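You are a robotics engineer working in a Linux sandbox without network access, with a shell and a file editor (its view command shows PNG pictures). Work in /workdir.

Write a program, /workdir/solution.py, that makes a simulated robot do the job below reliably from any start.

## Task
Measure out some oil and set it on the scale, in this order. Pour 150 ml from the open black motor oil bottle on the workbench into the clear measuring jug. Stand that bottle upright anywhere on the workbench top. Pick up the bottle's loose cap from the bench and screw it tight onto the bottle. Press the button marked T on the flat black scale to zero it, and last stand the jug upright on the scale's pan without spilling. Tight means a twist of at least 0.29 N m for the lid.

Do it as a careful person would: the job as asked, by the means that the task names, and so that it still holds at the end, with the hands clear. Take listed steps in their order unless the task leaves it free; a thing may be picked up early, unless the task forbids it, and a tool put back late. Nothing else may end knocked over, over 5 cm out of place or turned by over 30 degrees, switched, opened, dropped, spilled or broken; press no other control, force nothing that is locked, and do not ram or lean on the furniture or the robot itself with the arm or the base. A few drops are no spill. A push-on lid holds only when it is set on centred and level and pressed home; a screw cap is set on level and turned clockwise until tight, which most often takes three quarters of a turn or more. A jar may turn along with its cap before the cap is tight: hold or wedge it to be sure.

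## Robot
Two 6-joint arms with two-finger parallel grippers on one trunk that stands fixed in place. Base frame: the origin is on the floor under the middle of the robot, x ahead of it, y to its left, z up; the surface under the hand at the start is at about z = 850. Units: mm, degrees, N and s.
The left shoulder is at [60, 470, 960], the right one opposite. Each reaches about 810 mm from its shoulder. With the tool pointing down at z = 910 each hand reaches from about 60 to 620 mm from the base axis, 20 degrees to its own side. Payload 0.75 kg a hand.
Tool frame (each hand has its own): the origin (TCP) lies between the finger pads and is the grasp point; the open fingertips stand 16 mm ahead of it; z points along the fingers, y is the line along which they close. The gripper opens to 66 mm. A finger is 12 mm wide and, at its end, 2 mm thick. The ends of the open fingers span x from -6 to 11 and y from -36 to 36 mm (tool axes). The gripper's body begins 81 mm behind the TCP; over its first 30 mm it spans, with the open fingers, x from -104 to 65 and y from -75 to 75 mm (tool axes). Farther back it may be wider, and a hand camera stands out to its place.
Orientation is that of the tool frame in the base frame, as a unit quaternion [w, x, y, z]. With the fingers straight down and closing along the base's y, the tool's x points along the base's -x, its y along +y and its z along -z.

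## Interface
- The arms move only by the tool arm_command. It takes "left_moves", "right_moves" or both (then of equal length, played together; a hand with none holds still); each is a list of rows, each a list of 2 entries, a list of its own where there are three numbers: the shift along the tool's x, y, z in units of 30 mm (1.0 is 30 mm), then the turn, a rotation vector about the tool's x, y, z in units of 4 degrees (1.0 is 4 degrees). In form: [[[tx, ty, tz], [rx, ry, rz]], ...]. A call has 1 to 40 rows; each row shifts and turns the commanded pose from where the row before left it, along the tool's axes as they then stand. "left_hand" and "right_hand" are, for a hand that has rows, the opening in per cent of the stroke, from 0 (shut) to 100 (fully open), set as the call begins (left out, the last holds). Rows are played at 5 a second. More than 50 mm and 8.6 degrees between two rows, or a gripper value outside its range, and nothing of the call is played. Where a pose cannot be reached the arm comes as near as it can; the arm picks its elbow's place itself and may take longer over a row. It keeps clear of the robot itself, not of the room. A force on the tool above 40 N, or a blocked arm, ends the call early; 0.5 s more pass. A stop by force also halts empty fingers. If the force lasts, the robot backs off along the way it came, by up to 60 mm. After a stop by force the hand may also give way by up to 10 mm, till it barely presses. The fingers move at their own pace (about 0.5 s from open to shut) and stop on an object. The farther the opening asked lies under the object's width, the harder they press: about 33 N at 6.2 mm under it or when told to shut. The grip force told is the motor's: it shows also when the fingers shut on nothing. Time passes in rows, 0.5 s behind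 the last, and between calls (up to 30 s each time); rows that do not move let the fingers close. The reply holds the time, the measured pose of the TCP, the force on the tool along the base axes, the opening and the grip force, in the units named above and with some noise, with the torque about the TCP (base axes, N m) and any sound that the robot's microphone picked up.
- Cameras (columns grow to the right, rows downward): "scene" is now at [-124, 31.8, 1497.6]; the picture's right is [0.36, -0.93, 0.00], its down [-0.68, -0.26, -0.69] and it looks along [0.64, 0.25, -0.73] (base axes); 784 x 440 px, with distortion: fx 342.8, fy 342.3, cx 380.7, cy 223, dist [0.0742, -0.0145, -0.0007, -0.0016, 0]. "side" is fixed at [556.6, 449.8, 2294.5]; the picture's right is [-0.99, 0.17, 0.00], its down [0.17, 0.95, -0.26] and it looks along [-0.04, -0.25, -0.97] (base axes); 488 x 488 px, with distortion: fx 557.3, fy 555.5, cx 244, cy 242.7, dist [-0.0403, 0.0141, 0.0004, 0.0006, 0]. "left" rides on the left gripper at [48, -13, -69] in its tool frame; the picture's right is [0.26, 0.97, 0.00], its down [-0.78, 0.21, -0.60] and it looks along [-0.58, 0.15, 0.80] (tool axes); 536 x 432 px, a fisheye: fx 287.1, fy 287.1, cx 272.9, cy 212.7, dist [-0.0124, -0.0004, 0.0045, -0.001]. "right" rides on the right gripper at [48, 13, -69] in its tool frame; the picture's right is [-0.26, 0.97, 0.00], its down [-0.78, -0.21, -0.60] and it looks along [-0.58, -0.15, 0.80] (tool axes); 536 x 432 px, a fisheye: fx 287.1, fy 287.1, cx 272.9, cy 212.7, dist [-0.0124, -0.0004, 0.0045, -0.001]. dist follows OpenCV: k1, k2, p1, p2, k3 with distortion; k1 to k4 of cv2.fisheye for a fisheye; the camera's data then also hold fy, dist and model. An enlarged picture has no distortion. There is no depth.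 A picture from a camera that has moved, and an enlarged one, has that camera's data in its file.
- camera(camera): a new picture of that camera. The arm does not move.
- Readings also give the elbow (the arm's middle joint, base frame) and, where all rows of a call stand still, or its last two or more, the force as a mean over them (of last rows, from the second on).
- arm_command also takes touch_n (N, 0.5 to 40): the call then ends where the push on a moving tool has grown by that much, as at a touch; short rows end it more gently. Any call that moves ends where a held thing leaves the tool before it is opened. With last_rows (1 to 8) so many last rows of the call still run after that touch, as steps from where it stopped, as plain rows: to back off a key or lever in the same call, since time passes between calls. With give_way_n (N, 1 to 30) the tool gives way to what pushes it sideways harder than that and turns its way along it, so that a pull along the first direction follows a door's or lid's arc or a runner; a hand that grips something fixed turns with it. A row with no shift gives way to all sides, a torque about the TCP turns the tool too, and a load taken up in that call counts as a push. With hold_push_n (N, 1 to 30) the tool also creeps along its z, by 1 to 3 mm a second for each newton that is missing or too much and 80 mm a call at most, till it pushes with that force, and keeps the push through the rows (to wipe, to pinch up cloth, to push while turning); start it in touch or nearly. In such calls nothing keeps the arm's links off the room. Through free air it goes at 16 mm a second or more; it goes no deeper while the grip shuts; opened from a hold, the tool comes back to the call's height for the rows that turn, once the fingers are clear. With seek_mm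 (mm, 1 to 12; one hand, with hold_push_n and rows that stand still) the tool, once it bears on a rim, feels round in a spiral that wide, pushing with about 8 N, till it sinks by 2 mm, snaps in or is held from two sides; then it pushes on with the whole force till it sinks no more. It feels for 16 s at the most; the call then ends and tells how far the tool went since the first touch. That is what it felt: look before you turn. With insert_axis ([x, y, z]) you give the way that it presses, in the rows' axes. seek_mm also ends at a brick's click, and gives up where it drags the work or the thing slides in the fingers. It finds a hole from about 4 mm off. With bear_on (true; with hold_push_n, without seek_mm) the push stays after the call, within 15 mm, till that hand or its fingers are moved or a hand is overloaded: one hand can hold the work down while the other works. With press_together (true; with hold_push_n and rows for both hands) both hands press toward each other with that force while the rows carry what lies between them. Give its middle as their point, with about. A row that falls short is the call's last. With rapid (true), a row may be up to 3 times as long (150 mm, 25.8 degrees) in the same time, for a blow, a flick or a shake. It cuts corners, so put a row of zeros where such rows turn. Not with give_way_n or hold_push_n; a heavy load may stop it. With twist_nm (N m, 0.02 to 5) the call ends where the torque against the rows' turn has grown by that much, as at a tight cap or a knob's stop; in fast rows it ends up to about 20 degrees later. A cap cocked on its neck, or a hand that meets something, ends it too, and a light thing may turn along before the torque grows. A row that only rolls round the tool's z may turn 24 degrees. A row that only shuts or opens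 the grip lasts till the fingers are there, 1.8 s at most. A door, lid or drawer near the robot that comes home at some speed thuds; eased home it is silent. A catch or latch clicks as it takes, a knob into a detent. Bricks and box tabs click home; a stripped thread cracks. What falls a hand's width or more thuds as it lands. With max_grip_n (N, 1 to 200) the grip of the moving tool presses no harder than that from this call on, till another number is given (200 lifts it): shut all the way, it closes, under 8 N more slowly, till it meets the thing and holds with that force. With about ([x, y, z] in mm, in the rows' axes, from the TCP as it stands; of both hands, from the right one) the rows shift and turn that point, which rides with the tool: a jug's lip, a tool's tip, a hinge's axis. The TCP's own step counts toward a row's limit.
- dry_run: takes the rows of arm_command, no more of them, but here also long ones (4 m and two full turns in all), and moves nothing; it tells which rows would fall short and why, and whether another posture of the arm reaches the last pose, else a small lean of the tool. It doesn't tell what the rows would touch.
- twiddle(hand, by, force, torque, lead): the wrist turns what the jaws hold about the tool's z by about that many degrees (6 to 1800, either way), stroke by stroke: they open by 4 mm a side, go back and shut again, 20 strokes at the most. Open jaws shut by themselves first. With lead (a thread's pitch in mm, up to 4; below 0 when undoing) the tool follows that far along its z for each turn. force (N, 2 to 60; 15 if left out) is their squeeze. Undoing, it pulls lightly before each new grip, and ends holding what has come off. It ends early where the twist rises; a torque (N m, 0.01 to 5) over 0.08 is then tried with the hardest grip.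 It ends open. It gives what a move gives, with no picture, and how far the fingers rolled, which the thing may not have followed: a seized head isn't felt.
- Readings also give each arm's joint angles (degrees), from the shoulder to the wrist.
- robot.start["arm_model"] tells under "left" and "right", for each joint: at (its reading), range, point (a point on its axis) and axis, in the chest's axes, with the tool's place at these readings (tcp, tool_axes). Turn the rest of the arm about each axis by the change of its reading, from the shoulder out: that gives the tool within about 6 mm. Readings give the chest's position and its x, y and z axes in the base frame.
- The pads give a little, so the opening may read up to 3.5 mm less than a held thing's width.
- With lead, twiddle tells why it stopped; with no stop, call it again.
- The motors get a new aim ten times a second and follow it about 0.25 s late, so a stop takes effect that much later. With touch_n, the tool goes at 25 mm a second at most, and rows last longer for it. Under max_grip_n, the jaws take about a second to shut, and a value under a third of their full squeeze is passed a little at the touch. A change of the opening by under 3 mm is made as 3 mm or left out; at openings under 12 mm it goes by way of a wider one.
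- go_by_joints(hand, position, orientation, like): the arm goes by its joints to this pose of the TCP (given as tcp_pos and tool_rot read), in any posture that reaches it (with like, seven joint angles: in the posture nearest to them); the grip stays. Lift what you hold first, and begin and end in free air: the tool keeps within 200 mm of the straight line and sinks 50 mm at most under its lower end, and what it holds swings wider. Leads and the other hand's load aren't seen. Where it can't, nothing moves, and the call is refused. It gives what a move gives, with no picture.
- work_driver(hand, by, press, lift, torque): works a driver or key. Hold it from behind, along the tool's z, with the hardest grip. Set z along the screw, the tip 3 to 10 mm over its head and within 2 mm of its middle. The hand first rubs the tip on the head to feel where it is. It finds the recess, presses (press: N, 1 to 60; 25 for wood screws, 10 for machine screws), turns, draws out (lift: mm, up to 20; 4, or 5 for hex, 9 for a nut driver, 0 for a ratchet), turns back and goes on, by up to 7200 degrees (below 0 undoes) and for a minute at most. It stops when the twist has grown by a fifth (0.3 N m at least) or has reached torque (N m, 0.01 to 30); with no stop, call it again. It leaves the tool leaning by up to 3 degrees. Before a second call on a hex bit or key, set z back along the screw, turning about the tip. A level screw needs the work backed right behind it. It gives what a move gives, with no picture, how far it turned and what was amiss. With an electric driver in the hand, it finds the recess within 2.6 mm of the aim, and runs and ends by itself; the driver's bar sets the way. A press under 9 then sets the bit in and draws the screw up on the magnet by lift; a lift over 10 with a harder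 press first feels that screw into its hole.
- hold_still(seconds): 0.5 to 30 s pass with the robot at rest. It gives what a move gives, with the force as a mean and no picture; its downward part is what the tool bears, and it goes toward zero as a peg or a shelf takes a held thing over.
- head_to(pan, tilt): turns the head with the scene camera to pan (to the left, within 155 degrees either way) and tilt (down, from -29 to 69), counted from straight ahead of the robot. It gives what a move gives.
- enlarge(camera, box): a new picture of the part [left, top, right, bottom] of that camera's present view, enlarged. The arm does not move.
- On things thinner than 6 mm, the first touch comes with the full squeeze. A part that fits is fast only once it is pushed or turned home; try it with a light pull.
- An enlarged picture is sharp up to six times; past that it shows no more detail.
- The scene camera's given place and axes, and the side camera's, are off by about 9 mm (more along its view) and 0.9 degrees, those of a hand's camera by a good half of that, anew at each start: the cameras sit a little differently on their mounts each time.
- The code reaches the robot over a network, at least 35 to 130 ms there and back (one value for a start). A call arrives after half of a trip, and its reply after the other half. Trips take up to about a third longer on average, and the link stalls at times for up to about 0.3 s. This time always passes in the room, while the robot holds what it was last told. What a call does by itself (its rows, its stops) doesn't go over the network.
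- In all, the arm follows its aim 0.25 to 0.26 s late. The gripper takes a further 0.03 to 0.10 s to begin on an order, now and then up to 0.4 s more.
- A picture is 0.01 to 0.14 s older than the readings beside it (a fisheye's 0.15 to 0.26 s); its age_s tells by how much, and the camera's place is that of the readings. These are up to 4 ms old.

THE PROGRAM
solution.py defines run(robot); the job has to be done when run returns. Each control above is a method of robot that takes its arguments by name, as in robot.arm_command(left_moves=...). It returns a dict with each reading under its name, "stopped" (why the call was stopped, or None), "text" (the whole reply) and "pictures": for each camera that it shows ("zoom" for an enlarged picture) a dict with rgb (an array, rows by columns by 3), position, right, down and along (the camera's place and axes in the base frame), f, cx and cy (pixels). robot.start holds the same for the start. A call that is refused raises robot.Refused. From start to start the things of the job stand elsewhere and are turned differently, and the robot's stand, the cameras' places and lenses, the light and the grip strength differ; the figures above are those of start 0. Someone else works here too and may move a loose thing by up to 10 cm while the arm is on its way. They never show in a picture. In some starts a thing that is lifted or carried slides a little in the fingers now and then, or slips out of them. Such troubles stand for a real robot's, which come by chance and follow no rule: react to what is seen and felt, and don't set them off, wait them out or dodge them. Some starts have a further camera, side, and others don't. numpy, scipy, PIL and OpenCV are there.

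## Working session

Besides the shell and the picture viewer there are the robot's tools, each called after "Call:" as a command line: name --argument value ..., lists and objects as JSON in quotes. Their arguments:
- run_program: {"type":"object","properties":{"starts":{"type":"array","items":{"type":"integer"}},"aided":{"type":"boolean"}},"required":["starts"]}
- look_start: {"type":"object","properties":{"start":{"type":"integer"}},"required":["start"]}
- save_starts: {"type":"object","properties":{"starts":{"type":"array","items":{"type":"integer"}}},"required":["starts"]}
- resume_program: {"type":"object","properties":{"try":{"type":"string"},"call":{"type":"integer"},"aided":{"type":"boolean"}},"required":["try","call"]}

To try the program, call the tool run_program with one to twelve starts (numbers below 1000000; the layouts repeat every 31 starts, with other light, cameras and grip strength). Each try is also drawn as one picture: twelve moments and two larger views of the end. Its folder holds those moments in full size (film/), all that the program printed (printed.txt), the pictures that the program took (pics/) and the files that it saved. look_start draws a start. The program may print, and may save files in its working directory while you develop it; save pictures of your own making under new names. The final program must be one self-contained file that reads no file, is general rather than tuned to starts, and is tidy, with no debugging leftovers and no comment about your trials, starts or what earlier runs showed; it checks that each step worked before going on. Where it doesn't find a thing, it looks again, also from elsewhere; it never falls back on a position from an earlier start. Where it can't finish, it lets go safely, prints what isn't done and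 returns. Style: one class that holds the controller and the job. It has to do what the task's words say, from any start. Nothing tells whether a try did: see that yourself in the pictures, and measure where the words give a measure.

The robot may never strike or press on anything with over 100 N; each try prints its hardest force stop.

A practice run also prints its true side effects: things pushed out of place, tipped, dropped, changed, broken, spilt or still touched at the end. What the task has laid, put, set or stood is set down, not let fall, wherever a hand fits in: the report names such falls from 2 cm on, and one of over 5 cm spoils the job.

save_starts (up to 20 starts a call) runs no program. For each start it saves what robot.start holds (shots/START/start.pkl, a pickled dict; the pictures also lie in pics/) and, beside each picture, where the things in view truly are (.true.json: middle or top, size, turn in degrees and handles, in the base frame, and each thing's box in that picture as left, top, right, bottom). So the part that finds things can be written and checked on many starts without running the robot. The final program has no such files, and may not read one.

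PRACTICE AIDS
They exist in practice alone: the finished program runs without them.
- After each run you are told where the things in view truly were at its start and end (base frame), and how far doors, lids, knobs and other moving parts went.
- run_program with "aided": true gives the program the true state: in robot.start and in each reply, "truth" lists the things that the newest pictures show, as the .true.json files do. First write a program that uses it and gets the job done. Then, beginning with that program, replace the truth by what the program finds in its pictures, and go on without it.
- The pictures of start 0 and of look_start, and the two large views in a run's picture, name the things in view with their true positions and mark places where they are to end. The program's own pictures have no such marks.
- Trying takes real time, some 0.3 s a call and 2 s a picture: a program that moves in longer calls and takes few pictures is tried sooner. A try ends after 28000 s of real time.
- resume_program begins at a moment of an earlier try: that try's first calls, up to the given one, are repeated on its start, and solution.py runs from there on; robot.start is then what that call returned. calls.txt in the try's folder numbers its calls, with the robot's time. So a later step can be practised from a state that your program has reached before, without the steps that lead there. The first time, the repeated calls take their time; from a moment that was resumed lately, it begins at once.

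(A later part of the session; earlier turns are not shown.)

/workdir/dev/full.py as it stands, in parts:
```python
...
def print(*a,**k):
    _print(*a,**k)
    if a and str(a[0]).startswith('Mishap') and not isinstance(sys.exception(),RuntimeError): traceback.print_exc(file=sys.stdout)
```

```bash
cd /workdir && ls runs/049_start269465 && ls runs/049_start269465/pics | wc -l && cat runs/049_start269465/printed.txt && head -c 1500 runs/049_start269465/calls.txt && ls src dev
```

```text
calls.txt
film
film.png
pics
printed.txt
solution.py
1158
Mishap: the bottle holds too little oil.
Mishap: the bottle holds too little oil.
Mishap: the bottle holds too little oil.
Mishap: the bottle holds too little oil.
Mishap: the bottle holds too little oil.
Mishap: the bottle holds too little oil.
Mishap: the bottle holds too little oil.
Mishap: the bottle holds too little oil.
Not done: pour the oil, stand the bottle, screw the cap on, zero the scale, stand the jug on the pan.
1 1.1 s head_to
2 3.3 s go_by_joints
3 4.8 s go_by_joints
4 4.9 s camera
5 5.0 s enlarge
6 5.1 s enlarge
7 5.2 s enlarge
8 5.3 s enlarge
9 5.4 s enlarge
10 5.5 s enlarge
11 8.9 s go_by_joints
12 10.0 s hold_still
13 10.1 s camera
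14 13.7 s go_by_joints
15 14.7 s hold_still
16 14.8 s camera
17 19.2 s go_by_joints
18 20.3 s hold_still
19 20.4 s camera
20 23.8 s go_by_joints
21 24.8 s hold_still
22 24.9 s camera
23 27.7 s go_by_joints
24 28.8 s hold_still
25 28.9 s camera
26 32.2 s go_by_joints
27 33.3 s hold_still
28 33.4 s camera
29 37.1 s go_by_joints
30 38.2 s hold_still
31 38.3 s camera
32 44.8 s go_by_joints
33 45.9 s hold_still
34 46.0 s camera
35 50.4 s go_by_joints
36 51.5 s hold_still
37 51.6 s camera
38 54.5 s go_by_joints
39 56.7 s go_by_joints
40 57.8 s hold_still
41 57.8 s camera
42 61.1 s go_by_joints
43 62.2 s hold_still
44 62.3 s camera
45 66.8 s go_by_joints
46 67.9 s hold_still
47 68.0 s camera
48 71.6 s go_by_joints
49 72.7 s hold_still
50 72.8 s camera
51 75.5 s go_by_joints
52 76.6 s hold_still
53 76.7 s camera
54 79.9 s go_by_joints
55 81.0 s hold_still
56 81.1 s camera
57 84.8 s go_by_joints
58 85.9 s hold_still
59 86.0 s camera
60 92.5 s go_by_joints
61 93.6 s hold_still
62 93.7 s camera
63 98.0 s go_by_joints
64 99.1 s hold_still
65 99.2 s camera
66 102.1 s go_by_joints
67 108.7 s camera
68 108.9 s camera
69 109.1 s enlarge
70 109.3 s enlarge
71 109.6 s enlarge
72 109.8 s enlarge
73 110.0 s camera
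74 112.6 s enlarge
75 113.0 s enlarge
76 113.4 s enlargedev:
a1.py
a2.py
a3.py
a4.py
a5.py
a6.py
b.sh
base.py
c.sh
c50.py
c51.py
c52.py
c53.py
c54.py
disp.py
disp2.py
e1.py
e10.py
e11.py
e12.py
e13.py
e14.py
e15.py
e16.py
e17.py
e18.py
e19.py
e2.py
e20.py
e21.py
e22.py
e23.py
e23.tpl
e3.py
e4.py
e5.py
e6.py
e7.py
e8.py
e9.py
ends.py
f1.py
f2.py
full.py
harness.py
lib.py
mk.sh
mont.py
o.sh
p1.py
p10.py
p11.py
p12.py
p13.py
p14.py
p15.py
p16.py
p2.py
p20.py
p21.py
p3.py
p4.py
p5.py
p6.py
p7.py
p8.py
p9.py
pics.py
r.sh
reg.py
s.sh
sb.py
shape.py
sj.py
sub.py
summ.py
t_kin.py
t_search.py
v1.py
v10.py
v11.py
v12.py
v13.py
v14.py
v15.py
v16.py
v17.py
v18.py
v19.py
v2.py
v20.py
v21.py
v22.py
v23.py
v24.py
v25.py
v26.py
v27.py
v28.py
v29.py
v3.py
v30.py
v31.py
v32.py
v33.py
v34.py
v35.py
v36.py
v37.py
v38.py
v39.py
v4.py
v40.py
v41.py
v42.py
v43.py
v5.py
v50.py
v51.py
v52.py
v53.py
v54.py
v55.py
v56.py
v57.py
v58.py
v59.py
v6.py
v60.py
v61.py
v62.py
v63.py
v64.py
v65.py
v66.py
v67.py
v68.py
v69.py
v7.py
v70.py
v8.py
v9.py

src:
10_head.py
20_geom.py
30_fit.py
40_things.py
45_oil.py
50_control.py
55_world.py
57_plan.py
60_handling.py
70_pour.py
75_cap.py
80_scale.py
90_job.py
```

View /workdir/runs/049_start269465/film.png

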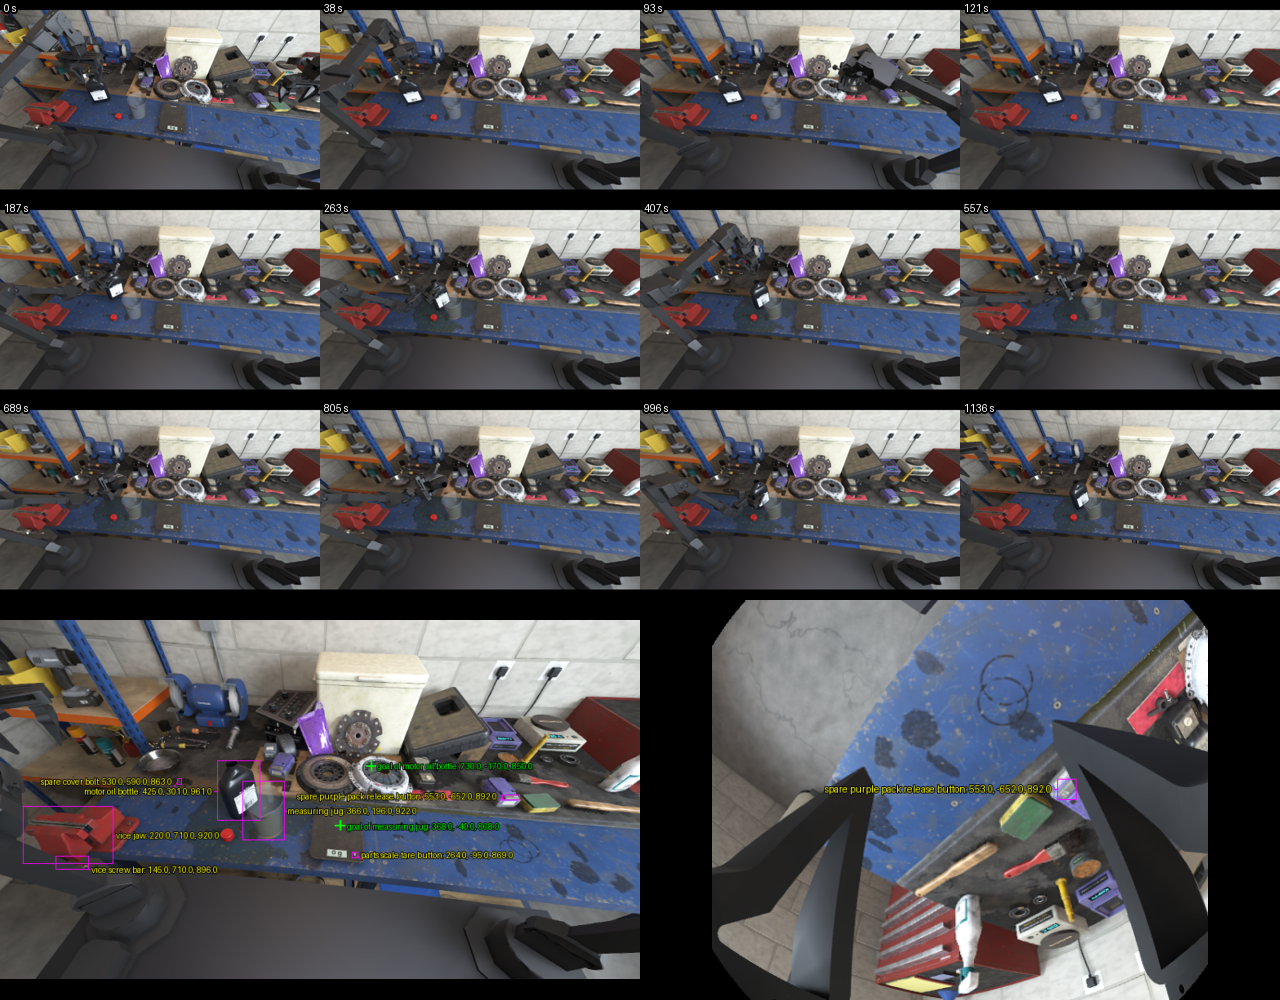

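```bash
cd /workdir && sed -n 66,260p runs/049_start269465/calls.txt | awk '{printf "%s:%s:%s  ", $1,$2,$4} END {print ""}'; ls runs/049_start269465/pics | grep png | sed -n 20,130p | tr '\n' ' '; cat dev/mont.py; cat src/70_pour.py
```

```text
66:102.1:go_by_joints  67:108.7:camera  68:108.9:camera  69:109.1:enlarge  70:109.3:enlarge  71:109.6:enlarge  72:109.8:enlarge  73:110.0:camera  74:112.6:enlarge  75:113.0:enlarge  76:113.4:enlarge  77:113.8:enlarge  78:114.3:camera  79:119.0:enlarge  80:119.6:enlarge  81:120.2:enlarge  82:120.9:enlarge  83:121.5:camera  84:125.2:enlarge  85:125.7:enlarge  86:126.2:enlarge  87:126.7:enlarge  88:130.1:arm_command  89:131.6:go_by_joints  90:132.5:arm_command  91:132.6:enlarge  92:133.8:hold_still  93:133.9:camera  94:134.9:arm_command  95:135.9:arm_command  96:137.0:arm_command  97:138.0:arm_command  98:138.8:arm_command  99:140.8:arm_command  100:142.2:arm_command  101:142.3:enlarge  102:142.6:enlarge  103:142.8:enlarge  104:143.0:enlarge  105:146.7:arm_command  106:146.8:enlarge  107:147.0:enlarge  108:147.2:enlarge  109:148.9:arm_command  110:149.7:arm_command  111:151.4:arm_command  112:152.6:arm_command  113:154.2:arm_command  114:155.6:arm_command  115:157.0:arm_command  116:159.0:go_by_joints  117:159.1:enlarge  118:160.2:arm_command  119:162.1:go_by_joints  120:162.2:enlarge  121:163.4:hold_still  122:163.5:camera  123:166.9:go_by_joints  124:168.3:arm_command  125:169.5:arm_command  126:170.6:arm_command  127:170.7:enlarge  128:172.2:arm_command  129:173.4:arm_command  130:174.6:arm_command  131:176.1:arm_command  132:177.5:arm_command  133:178.9:arm_command  134:180.9:arm_command  135:182.3:arm_command  136:183.3:arm_command  137:183.4:enlarge  138:183.8:enlarge  139:187.4:arm_command  140:187.6:enlarge  141:189.1:enlarge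  142:194.7:arm_command  143:195.5:arm_command  144:195.6:enlarge  145:197.1:enlarge  146:198.8:arm_command  147:199.6:arm_command  148:199.7:enlarge  149:200.6:arm_command  150:200.7:enlarge  151:201.6:arm_command  152:201.7:enlarge  153:202.6:arm_command  154:202.7:enlarge  155:203.6:arm_command  156:203.7:enlarge  157:204.6:arm_command  158:204.7:enlarge  159:205.6:arm_command  160:205.7:enlarge  161:206.6:arm_command  162:206.7:enlarge  163:207.6:arm_command  164:207.7:enlarge  165:208.6:arm_command  166:208.7:enlarge  167:209.7:arm_command  168:209.8:enlarge  169:210.7:arm_command  170:210.8:enlarge  171:211.6:arm_command  172:211.7:enlarge  173:212.6:arm_command  174:212.7:enlarge  175:213.7:arm_command  176:213.8:enlarge  177:214.8:arm_command  178:214.8:enlarge  179:215.8:arm_command  180:215.9:enlarge  181:216.8:arm_command  182:216.9:enlarge  183:217.8:arm_command  184:217.9:enlarge  185:218.8:arm_command  186:218.9:enlarge  187:219.8:arm_command  188:219.9:enlarge  189:220.8:arm_command  190:220.9:enlarge  191:221.8:arm_command  192:221.9:enlarge  193:223.0:arm_command  194:223.1:enlarge  195:224.0:arm_command  196:224.1:enlarge  197:225.2:arm_command  198:225.3:enlarge  199:226.2:arm_command  200:226.2:enlarge  201:227.1:arm_command  202:227.2:enlarge  203:228.1:arm_command  204:228.2:enlarge  205:229.1:arm_command  206:229.2:enlarge  207:230.1:arm_command  208:230.1:enlarge  209:231.1:arm_command  210:231.2:enlarge  211:232.1:arm_command  212:232.2:enlarge  213:233.1:arm_command  214:233.2:enlarge  215:234.0:arm_command  216:234.1:enlarge  217:235.0:arm_command  218:235.1:enlarge  219:235.9:arm_command  220:236.1:enlarge  221:236.9:arm_command  222:237.0:enlarge  223:237.9:arm_command  224:238.0:enlarge  225:238.9:arm_command  226:239.0:enlarge  227:240.1:arm_command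  228:240.2:enlarge  229:241.2:arm_command  230:246.6:arm_command  231:246.7:enlarge  232:253.4:arm_command  233:253.5:enlarge  234:253.7:enlarge  235:253.8:enlarge  236:254.0:enlarge  237:257.9:arm_command  238:259.2:arm_command  239:259.3:enlarge  240:263.0:arm_command  241:265.3:arm_command  242:266.5:arm_command  243:268.1:arm_command  244:269.6:arm_command  245:271.6:arm_command  246:275.7:go_by_joints  247:276.9:arm_command  248:278.3:arm_command  249:279.3:go_by_joints  250:279.4:enlarge  251:279.6:enlarge  252:280.0:enlarge  253:280.5:enlarge  254:282.2:arm_command  255:284.1:go_by_joints  256:284.2:enlarge  257:285.4:hold_still  258:285.5:camera  259:288.9:go_by_joints  260:290.3:arm_command  
044_left.png 049_right.png 053_right.png 057_right.png 060_right.png 064_right.png 068_right.png 071_right.png 075_right.png 079_right.png 081_scene.png 082_scene.png 083_zoom.png 084_zoom.png 085_zoom.png 086_zoom.png 087_scene.png 088_zoom.png 089_zoom.png 090_zoom.png 091_zoom.png 092_scene.png 093_zoom.png 094_zoom.png 095_zoom.png 096_zoom.png 098_scene.png 099_zoom.png 1001_zoom.png 1003_zoom.png 1005_zoom.png 1009_zoom.png 100_zoom.png 1011_zoom.png 1012_zoom.png 1013_zoom.png 1014_zoom.png 1016_zoom.png 101_zoom.png 102_zoom.png 1031_zoom.png 1032_zoom.png 1033_zoom.png 1034_zoom.png 1037_zoom.png 1039_left.png 1042_zoom.png 1053_zoom.png 1054_zoom.png 1056_zoom.png 1057_zoom.png 1059_zoom.png 1060_zoom.png 1063_zoom.png 1065_zoom.png 1067_zoom.png 1069_zoom.png 1071_zoom.png 1073_zoom.png 1075_zoom.png 1077_zoom.png 1079_zoom.png 107_zoom.png 1081_zoom.png 1083_zoom.png 1085_zoom.png 1087_zoom.png 1089_zoom.png 1091_zoom.png 1093_zoom.png 1095_zoom.png 1097_zoom.png 1099_zoom.png 109_left.png 1101_zoom.png 1103_zoom.png 1105_zoom.png 1108_zoom.png 1110_zoom.png 1112_zoom.png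 1114_zoom.png 1116_zoom.png 1118_zoom.png 1120_zoom.png 1122_zoom.png 1124_zoom.png 1126_zoom.png 1128_zoom.png 1130_zoom.png 1132_zoom.png 1134_zoom.png 1136_zoom.png 1138_zoom.png 1140_zoom.png 1142_zoom.png 1144_zoom.png 1146_zoom.png 1148_zoom.png 1150_zoom.png 1152_zoom.png 1154_zoom.png 1156_zoom.png 1158_zoom.png 1161_zoom.png 1163_zoom.png 1164_zoom.png 1165_zoom.png 1166_zoom.png 1168_zoom.png 1183_zoom.png 1184_zoom.png import sys, cv2, numpy as np
def mont(files, cols, out, scale=1.0):
    ims=[cv2.imread(f) for f in files]
    h=max(i.shape[0] for i in ims); w=max(i.shape[1] for i in ims)
    rows=(len(ims)+cols-1)//cols
    M=np.zeros((rows*h,cols*w,3),np.uint8)
    for k,(i,f) in enumerate(zip(ims,files)):
        i=i.copy()
        cv2.putText(i,'/'.join(f.split('/')[-3:]).replace('/pics',''),(4,14),0,0.45,(0,255,255),1)
        M[(k//cols)*h:(k//cols)*h+i.shape[0],(k%cols)*w:(k%cols)*w+i.shape[1]]=i
    if scale!=1: M=cv2.resize(M,None,fx=scale,fy=scale,interpolation=cv2.INTER_AREA if scale<1 else cv2.INTER_CUBIC)
    cv2.imwrite(out,M)
if __name__=='__main__':
    mont(sys.argv[4:],int(sys.argv[2]),sys.argv[1],float(sys.argv[3]))

    # ------------------------------------------------------------ pouring

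    def take_bottle(self):
        """Come down over the bottle with level fingers and grip its flat sides."""
        bottle = self.things["bottle"]
        self.grip("left", 66, 1)
        self.swing("left", (bottle[0] + UP * 295, tool_axes(heading_of(bottle), 10)))
        grasp = compose(self.look_down_at("bottle", "left"), SIDE_GRASP)
        self.swing("left", raised(grasp, 185))
        self.go("left", raised(grasp, 140), speed=60.0)
        if self.look_again("bottle") is None:
            raise RuntimeError("the bottle is no longer where it was")
        self.descend("left", grasp, (110, 90, 70, 50, 25, 0))
        self.shut_on("bottle", "left", FLAT_SIDES)
        self.held["left"] = "bottle", relative(self.pose("left"), self.things["bottle"])

    def tip_bottle(self, way, *tilts):
        self.go("left", *[self.holding_at("left", pour_pose(way, tilt)) for tilt in tilts],
                speed=60.0, spin=12.0, within=4.0)

    def roll_bottle(self, angle):
        """Tip the bottle on or back by the wrist's last joint alone."""
        if self.roll("left", angle, 6.5):
            raise RuntimeError("the bottle met something over the jug")

    def read_jug(self):
        """Bring the ml of oil in the jug up to date from a new picture."""
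        jug = self.things["jug"]
        cam = self.zoom_on("jug", jug, 6)
        pose, fit = fit_outline(cam, THINGS["jug"], [jug], [3, 3, 0, 0, 0, 0], (3, 1.2))
        if fit < 0.8 or gap(pose, jug)[0] > 4:
            raise RuntimeError("the jug is no longer under the bottle")
        tints = jug_tints(cam, jug[0])
        self.empty_jug = self.empty_jug or tints
        self.oil_ml = oil_volume(tints, self.empty_jug)

    def let_flow(self, way):
        """Tip on in steps that keep the flow gentle, till the jug is about to have enough."""
        begun, rate, aimed = self.oil_ml, 0.0, 0.0
        while (missing := max(OIL_ML - TRAILING_ML, begun + 3) - self.oil_ml) > rate:
            tilt = tilt_of(self.held_pose("left"))
            before, then = self.oil_ml, self.state["time_s"]
            if tilt > 118:
                raise RuntimeError("the bottle holds too little oil")
            wanted = np.clip(missing / 5, 3.0, 13.0)
            step = 0.4 * (np.sqrt(wanted) - np.sqrt(rate)) + 0.02 * rate
            if (before < begun + 3 and wanted > 6) or tilt > aimed + 12:
                self.move("left", self.holding_at("left", pour_pose(way, tilt + step)))
                aimed = tilt
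            else:
                self.roll_bottle(step)
            self.read_jug()
            gain = (self.oil_ml - before) / (self.state["time_s"] - then)
            rate = max(0.4 * rate + 0.6 * gain, 0.0)

    def measure_out(self, way):
        """Pour, read the jug at rest, and top it up if it is short."""
        if self.oil_ml < 3:
            self.empty_jug = None
        self.read_jug()
        self.tip_bottle(way, 66)
        back = 0.0
        while self.oil_ml < OIL_ML - 7:
            self.roll_bottle(back)
            try:
                self.let_flow(way)
            finally:
                self.roll_bottle(-12.0 * ("left" in self.held))
            self.call("hold_still", seconds=3.0)
            self.read_jug()
            back = 8.0

    def pour_oil(self):
        if self.poured:
            return
        for name in THINGS:
            self.find(name)
        self.put_bottle_at(self.place_for_pouring(self.pour_ways()))
        self.pick_up("bottle", "left", self.take_bottle)
        self.refresh("jug")
        way = self.choose_way(self.pour_ways(), self.joints("left"))[1]
        if way is None:
            raise RuntimeError("the bottle cannot be brought over the jug")
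        start, here = self.holding_at("left", pour_pose(way, 0)), self.pose("left")
        self.go("left", (at_height(here[0], start[0][2]), here[1]), start, speed=70.0, spin=20.0,
                within=5.0)
        self.check_held("left")
        if self.look_again("jug") is None:
            raise RuntimeError("the jug is no longer where it was")
        self.tip_bottle(way, 30, 55)
        try:
            self.check_held("left")
            self.measure_out(way)
            self.poured, self.models["jug"] = True, FILLED
            print(f"Poured about {self.oil_ml:.0f} ml.")
        finally:
            if "left" in self.held:
                self.tip_bottle(way, 55)
                self.check_held("left")
                self.tip_bottle(way, 30, 0)

    def stand_bottle(self):
        if "left" in self.held:
            self.put_back("left")
        self.rise("left")
        self.park("left")
        self.find("bottle")
```

```bash
cd /workdir && ls runs/049_start269465/pics | grep png | sort -n | awk -F_ '$1>=135 && $1<=262' | tr '\n' ' '; cat src/45_oil.py; cat src/55_world.py
```

```text
136_zoom.png 139_zoom.png 141_left.png 147_zoom.png 158_zoom.png 159_zoom.png 162_zoom.png 163_zoom.png 166_zoom.png 167_zoom.png 171_zoom.png 173_zoom.png 175_zoom.png 177_zoom.png 179_zoom.png 181_zoom.png 183_zoom.png 185_zoom.png 187_zoom.png 189_zoom.png 192_zoom.png 194_zoom.png 196_zoom.png 198_zoom.png 200_zoom.png 202_zoom.png 204_zoom.png 206_zoom.png 208_zoom.png 210_zoom.png 212_zoom.png 215_zoom.png 217_zoom.png 219_zoom.png 221_zoom.png 223_zoom.png 225_zoom.png 227_zoom.png 229_zoom.png 231_zoom.png 233_zoom.png 235_zoom.png 237_zoom.png 240_zoom.png 242_zoom.png 244_zoom.png 246_zoom.png 248_zoom.png 250_zoom.png 252_zoom.png 254_zoom.png 258_zoom.png 260_zoom.png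 261_zoom.png 262_zoom.png 

# ---------------------------------------------------------------- the oil in the jug

JUG_FLOOR, JUG_BORE, JUG_FLARE = 4.5, 47.1, 0.0718
WALL_HEIGHTS = np.arange(-8, 60, 0.1)


def yellowness(cam, points):
    colour = np.log(sample(cam["rgb"].astype(np.float32), project(cam, points)) + 8.0)
    return (colour[..., 0] + colour[..., 1]) / 2 - colour[..., 2]


def jug_tints(cam, jug):
    """How yellow the jug's floor is, and its far and its near wall at each height."""
    floor = jug + UP * JUG_FLOOR + (level(np.arange(0, 360, 6))
                                    * 42 * np.sqrt(np.linspace(0.02, 1, 20))[:, None, None])
    heights, around = WALL_HEIGHTS[:, None, None], bearing(jug - cam["p"]) + np.arange(-50, 50)
    walls = [jug + UP * heights + (JUG_BORE + JUG_FLARE * heights) * level(around + side)
             for side in (0, 180)]
    return [yellowness(cam, points) for points in (floor, *walls)]


def tint_edge(tints, weights, low=-np.inf, high=np.inf):
    """Where a wall's weighted tints just below and just above add up to the most, and to what."""
    means = np.convolve(np.sort(tints, axis=1)[:, 20:80].mean(1), np.ones(20) / 20, "valid")
    heights = WALL_HEIGHTS[20:-19]
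    sums = (weights[0] * means[:-20] + weights[1] * means[20:]) * (low < heights) * (heights < high)
    return heights[sums.argmax()], sums.max()


def jug_volume(height):
    """The ml that the jug holds up to this height over its foot."""
    top, bottom = JUG_BORE + JUG_FLARE * height, JUG_BORE + JUG_FLARE * JUG_FLOOR
    return np.pi * (top ** 3 - bottom ** 3) / (3000 * JUG_FLARE)


def oil_volume(tints, empty):
    """The ml in the jug, from the oil's lower edge and its surface on the far and the near wall."""
    floor, far, near = (now - before for now, before in zip(tints, empty))
    puddle = 20.0 * float(np.mean(floor > 0.1))
    back, back_contrast = tint_edge(far, (1, -1.3), low=0)
    front, _ = tint_edge(near, (1, -1), back - 3.5, back + 1.5)
    foot, foot_contrast = tint_edge(near, (-1.3, 1), high=11)
    if puddle < 4 or back_contrast < 0.025:
        return puddle
    depth = back - JUG_FLOOR
    if depth > 4 and foot_contrast > 0.06:
        depth = 0.35 * back + 0.65 * front - foot - 0.55
    return max(float(jug_volume(JUG_FLOOR + depth)), puddle)

    # ------------------------------------------------------------ the things on the bench

    def survey_bench(self):
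        """Find the front and back of the blue strip, the clutter behind it and the vice."""
        cam = self.look()
        grid = level_grid((100, 850), (-450, 900), BENCH_Z, 3.0)
        image, seen = drape([cam], grid)
        blue = blueness(blur(image, 1.0))
        share = ((blue > 0.4 * np.percentile(blue[seen], 90)) & seen).mean(1)
        sums = np.r_[0, np.cumsum(share)]
        rows = np.arange(10, len(share) - 100)
        filled = (sums[rows + 100] - sums[rows]) / 100
        sudden = (sums[rows + 10] - 2 * sums[rows] + sums[rows - 10]) / 10
        back = float(grid[rows[np.argmax(filled + 0.3 * sudden)], 0, 0])
        self.strip = (back - 265, back)
        self.fixtures = [(standing([back, 0]), (15, 900, 2000, 0, 75, 0)),
                         (standing([back, 0]), (150, 900, 2000, 0, 450, 0))]
        red = (redness(image)[..., 0] > 0.2) & seen & (grid[..., 0] < back)
        red = cv2.morphologyEx(red.astype(np.uint8), cv2.MORPH_OPEN, disc(3))
        count, labels, stats, _ = cv2.connectedComponentsWithStats(red)
        for label in range(1, count):
            if stats[label, cv2.CC_STAT_AREA] > 1000:
                spots = grid[labels == label]
                edge = spots[:, 1].min()
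                far = spots[spots[:, 1] < edge + 25, 0].max()
                self.fixtures += [(standing([far, edge + 200]), (-170, 5, 200, 0, 22, 0)),
                                  (standing([far, edge + 200]), (-330, 5, 175, 0, 95, 0))]

    def zoom_on(self, name, pose, margin=10):
        """An enlarged picture of a thing, with the points of the arms and the bottle before it."""
        cam = self.enlarge(placed(pose, thing_points(name)), margin)
        parts = [self.swept(hand, [self.joints(hand) + self.errors[hand][:6]],
                            hand_points(self.state[hand + "_opening"])) for hand in HANDS]
        bottle = self.bottle_pose()
        if name != "bottle" and bottle is not None and np.ptp(
                [bottle[0][:2], pose[0][:2]], axis=0).max() > 20:
            parts.append(placed(bottle, thing_points("bottle")))
        blockers = np.concatenate(parts)
        return dict(cam, blockers=blockers[in_view(cam, project(cam, blockers), -20)])

    def bottle_pose(self):
        for hand, (name, _) in self.held.items():
            if name == "bottle":
                return self.held_pose(hand)
        return self.things.get("bottle")

    def look_nearby(self, name, offsets=()):
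        known = self.things[name]
        return refit(self.models[name], self.zoom_on(name, known), known, offsets)

    def look_again(self, name):
        """Refit a thing from the head; None if it is not seen where it was."""
        pose, fit = self.look_nearby(name)
        return pose if fit >= 0.82 and gap(pose, self.things[name])[0] < 9 else None

    def search_with_head(self, name):
        x_range = (self.strip[0] - 10, self.strip[1] + 40)
        guesses = search(self.look(), self.models[name], x_range, (-600, 700), 5.0, 4)
        fits = [locate(self.models[name], self.zoom_on(name, guess), guess) for guess in guesses]
        return [self.rest_on_scale(*entry) for entry in fits] if name == "jug" else fits

    def rest_on_scale(self, pose, fit):
        """A jug that is seen close to the scale may stand on it or lean on its side instead."""
        scale = self.things.get("scale")
        if scale is None or solid_distance(scale, SOLIDS["scale"][0], pose[0][None])[0] > 65:
            return pose, fit
        cam = self.zoom_on("jug", pose, 20)
        hinge = np.cross(UP, scale[1][:, 1]) * np.sign(local(scale, pose[0])[1])
        guesses = [(meet_level(cam["p"], pose[0] - cam["p"], BENCH_Z + z),
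                    turn(tilt * hinge) @ turn([0, 0, yaw]))
                   for z, tilt in ((PAN_Z, 0), (10, 12), (15, 18)) for yaw in range(0, 360, 15)]
        other = fit_outline(cam, self.models["jug"], guesses, [8, 8, 1, 3, 3, 6], (9, 6, 4, 2, 1.2))
        return other if other[1] > fit + 0.15 else (pose, fit)

    def search_with_hand(self, name, hand, outward):
        self.swing(hand, self.polar_pose(hand, outward, 400, BENCH_Z + 290))
        cam = self.hand_view(hand, self.hand_picture(hand))
        self.park(hand)
        x_range, y = (self.strip[0] - 10, self.strip[1] + 40), cam["p"][1]
        guesses = search(cam, self.models[name], x_range, (y - 250, y + 250), 4.0, 4)
        return [locate(self.models[name], cam, guess) for guess in guesses]

    def find(self, name):
        """Find a thing: near its last place, else from the head, or else from the hands."""
        fits = [self.look_nearby(name, ring(7) + ring(14))] if name in self.things else []
        pose = best_of(fits, 1.25)
        looks = [lambda: self.search_with_head(name)] * 2
        looks += [lambda h=hand, o=outward: self.search_with_hand(name, h, o)
                  for hand in HANDS if hand not in self.held for outward in (-50, -20, 10)]
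        while pose is None:
            if not looks:
                raise RuntimeError(f"the {name} was not found")
            fits += looks.pop(0)()
            pose = best_of(fits, FOUND[name])
        self.things[name] = pose
        return pose

    def refresh(self, *names):
        """Bring standing things up to date as far as the head sees them; gives those that moved."""
        before = dict(self.things)
        for name in names:
            self.things[name] = (self.look_again(name) or best_of(self.search_with_head(name), 1.0)
                                 or before[name])
        return [name for name in names if gap(self.things[name], before[name])[0] > 15]

    def expect_in_place(self, *names):
        if moved := self.refresh(*names):
            raise RuntimeError(f"the {moved[0]} has been moved")

    def look_down_at(self, name, hand):
        """Make sure of a thing that a hand is over, and refit it from that hand if it can."""
        from_head = self.look_again(name)
        known = from_head or self.things[name]
        pose, fit = refit(self.models[name], self.hand_view(hand, self.hand_picture(hand)), known)
        if fit < (0.8 if from_head else 1.0) or gap(pose, known)[0] > 7:
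            pose = from_head
        if pose is None:
            raise RuntimeError(f"the {name} is no longer where it was")
        self.things[name] = pose
        return pose

    def room(self, points, ignore=()):
        """The least distance from these points to the bench, its fixtures and the things."""
        blocks = self.fixtures + [(pose, solid) for name, pose in self.things.items()
                                  if name not in ignore for solid in SOLIDS[name]]
        gaps = [solid_distance(pose, solid, points).min() for pose, solid in blocks]
        return min(gaps + ([] if "bench" in ignore else [points[:, 2].min() - BENCH_Z]))
```

```bash
cd /workdir && P=runs/049_start269465/pics; python3 dev/mont.py view/a.png 4 0.55 $P/{158,159,162,163,166,167,171,183,192,204,221,250}_zoom.png; python3 -c "
import cv2;print(cv2.imread('view/a.png').shape)"
```

```text
(731, 1725, 3)
```

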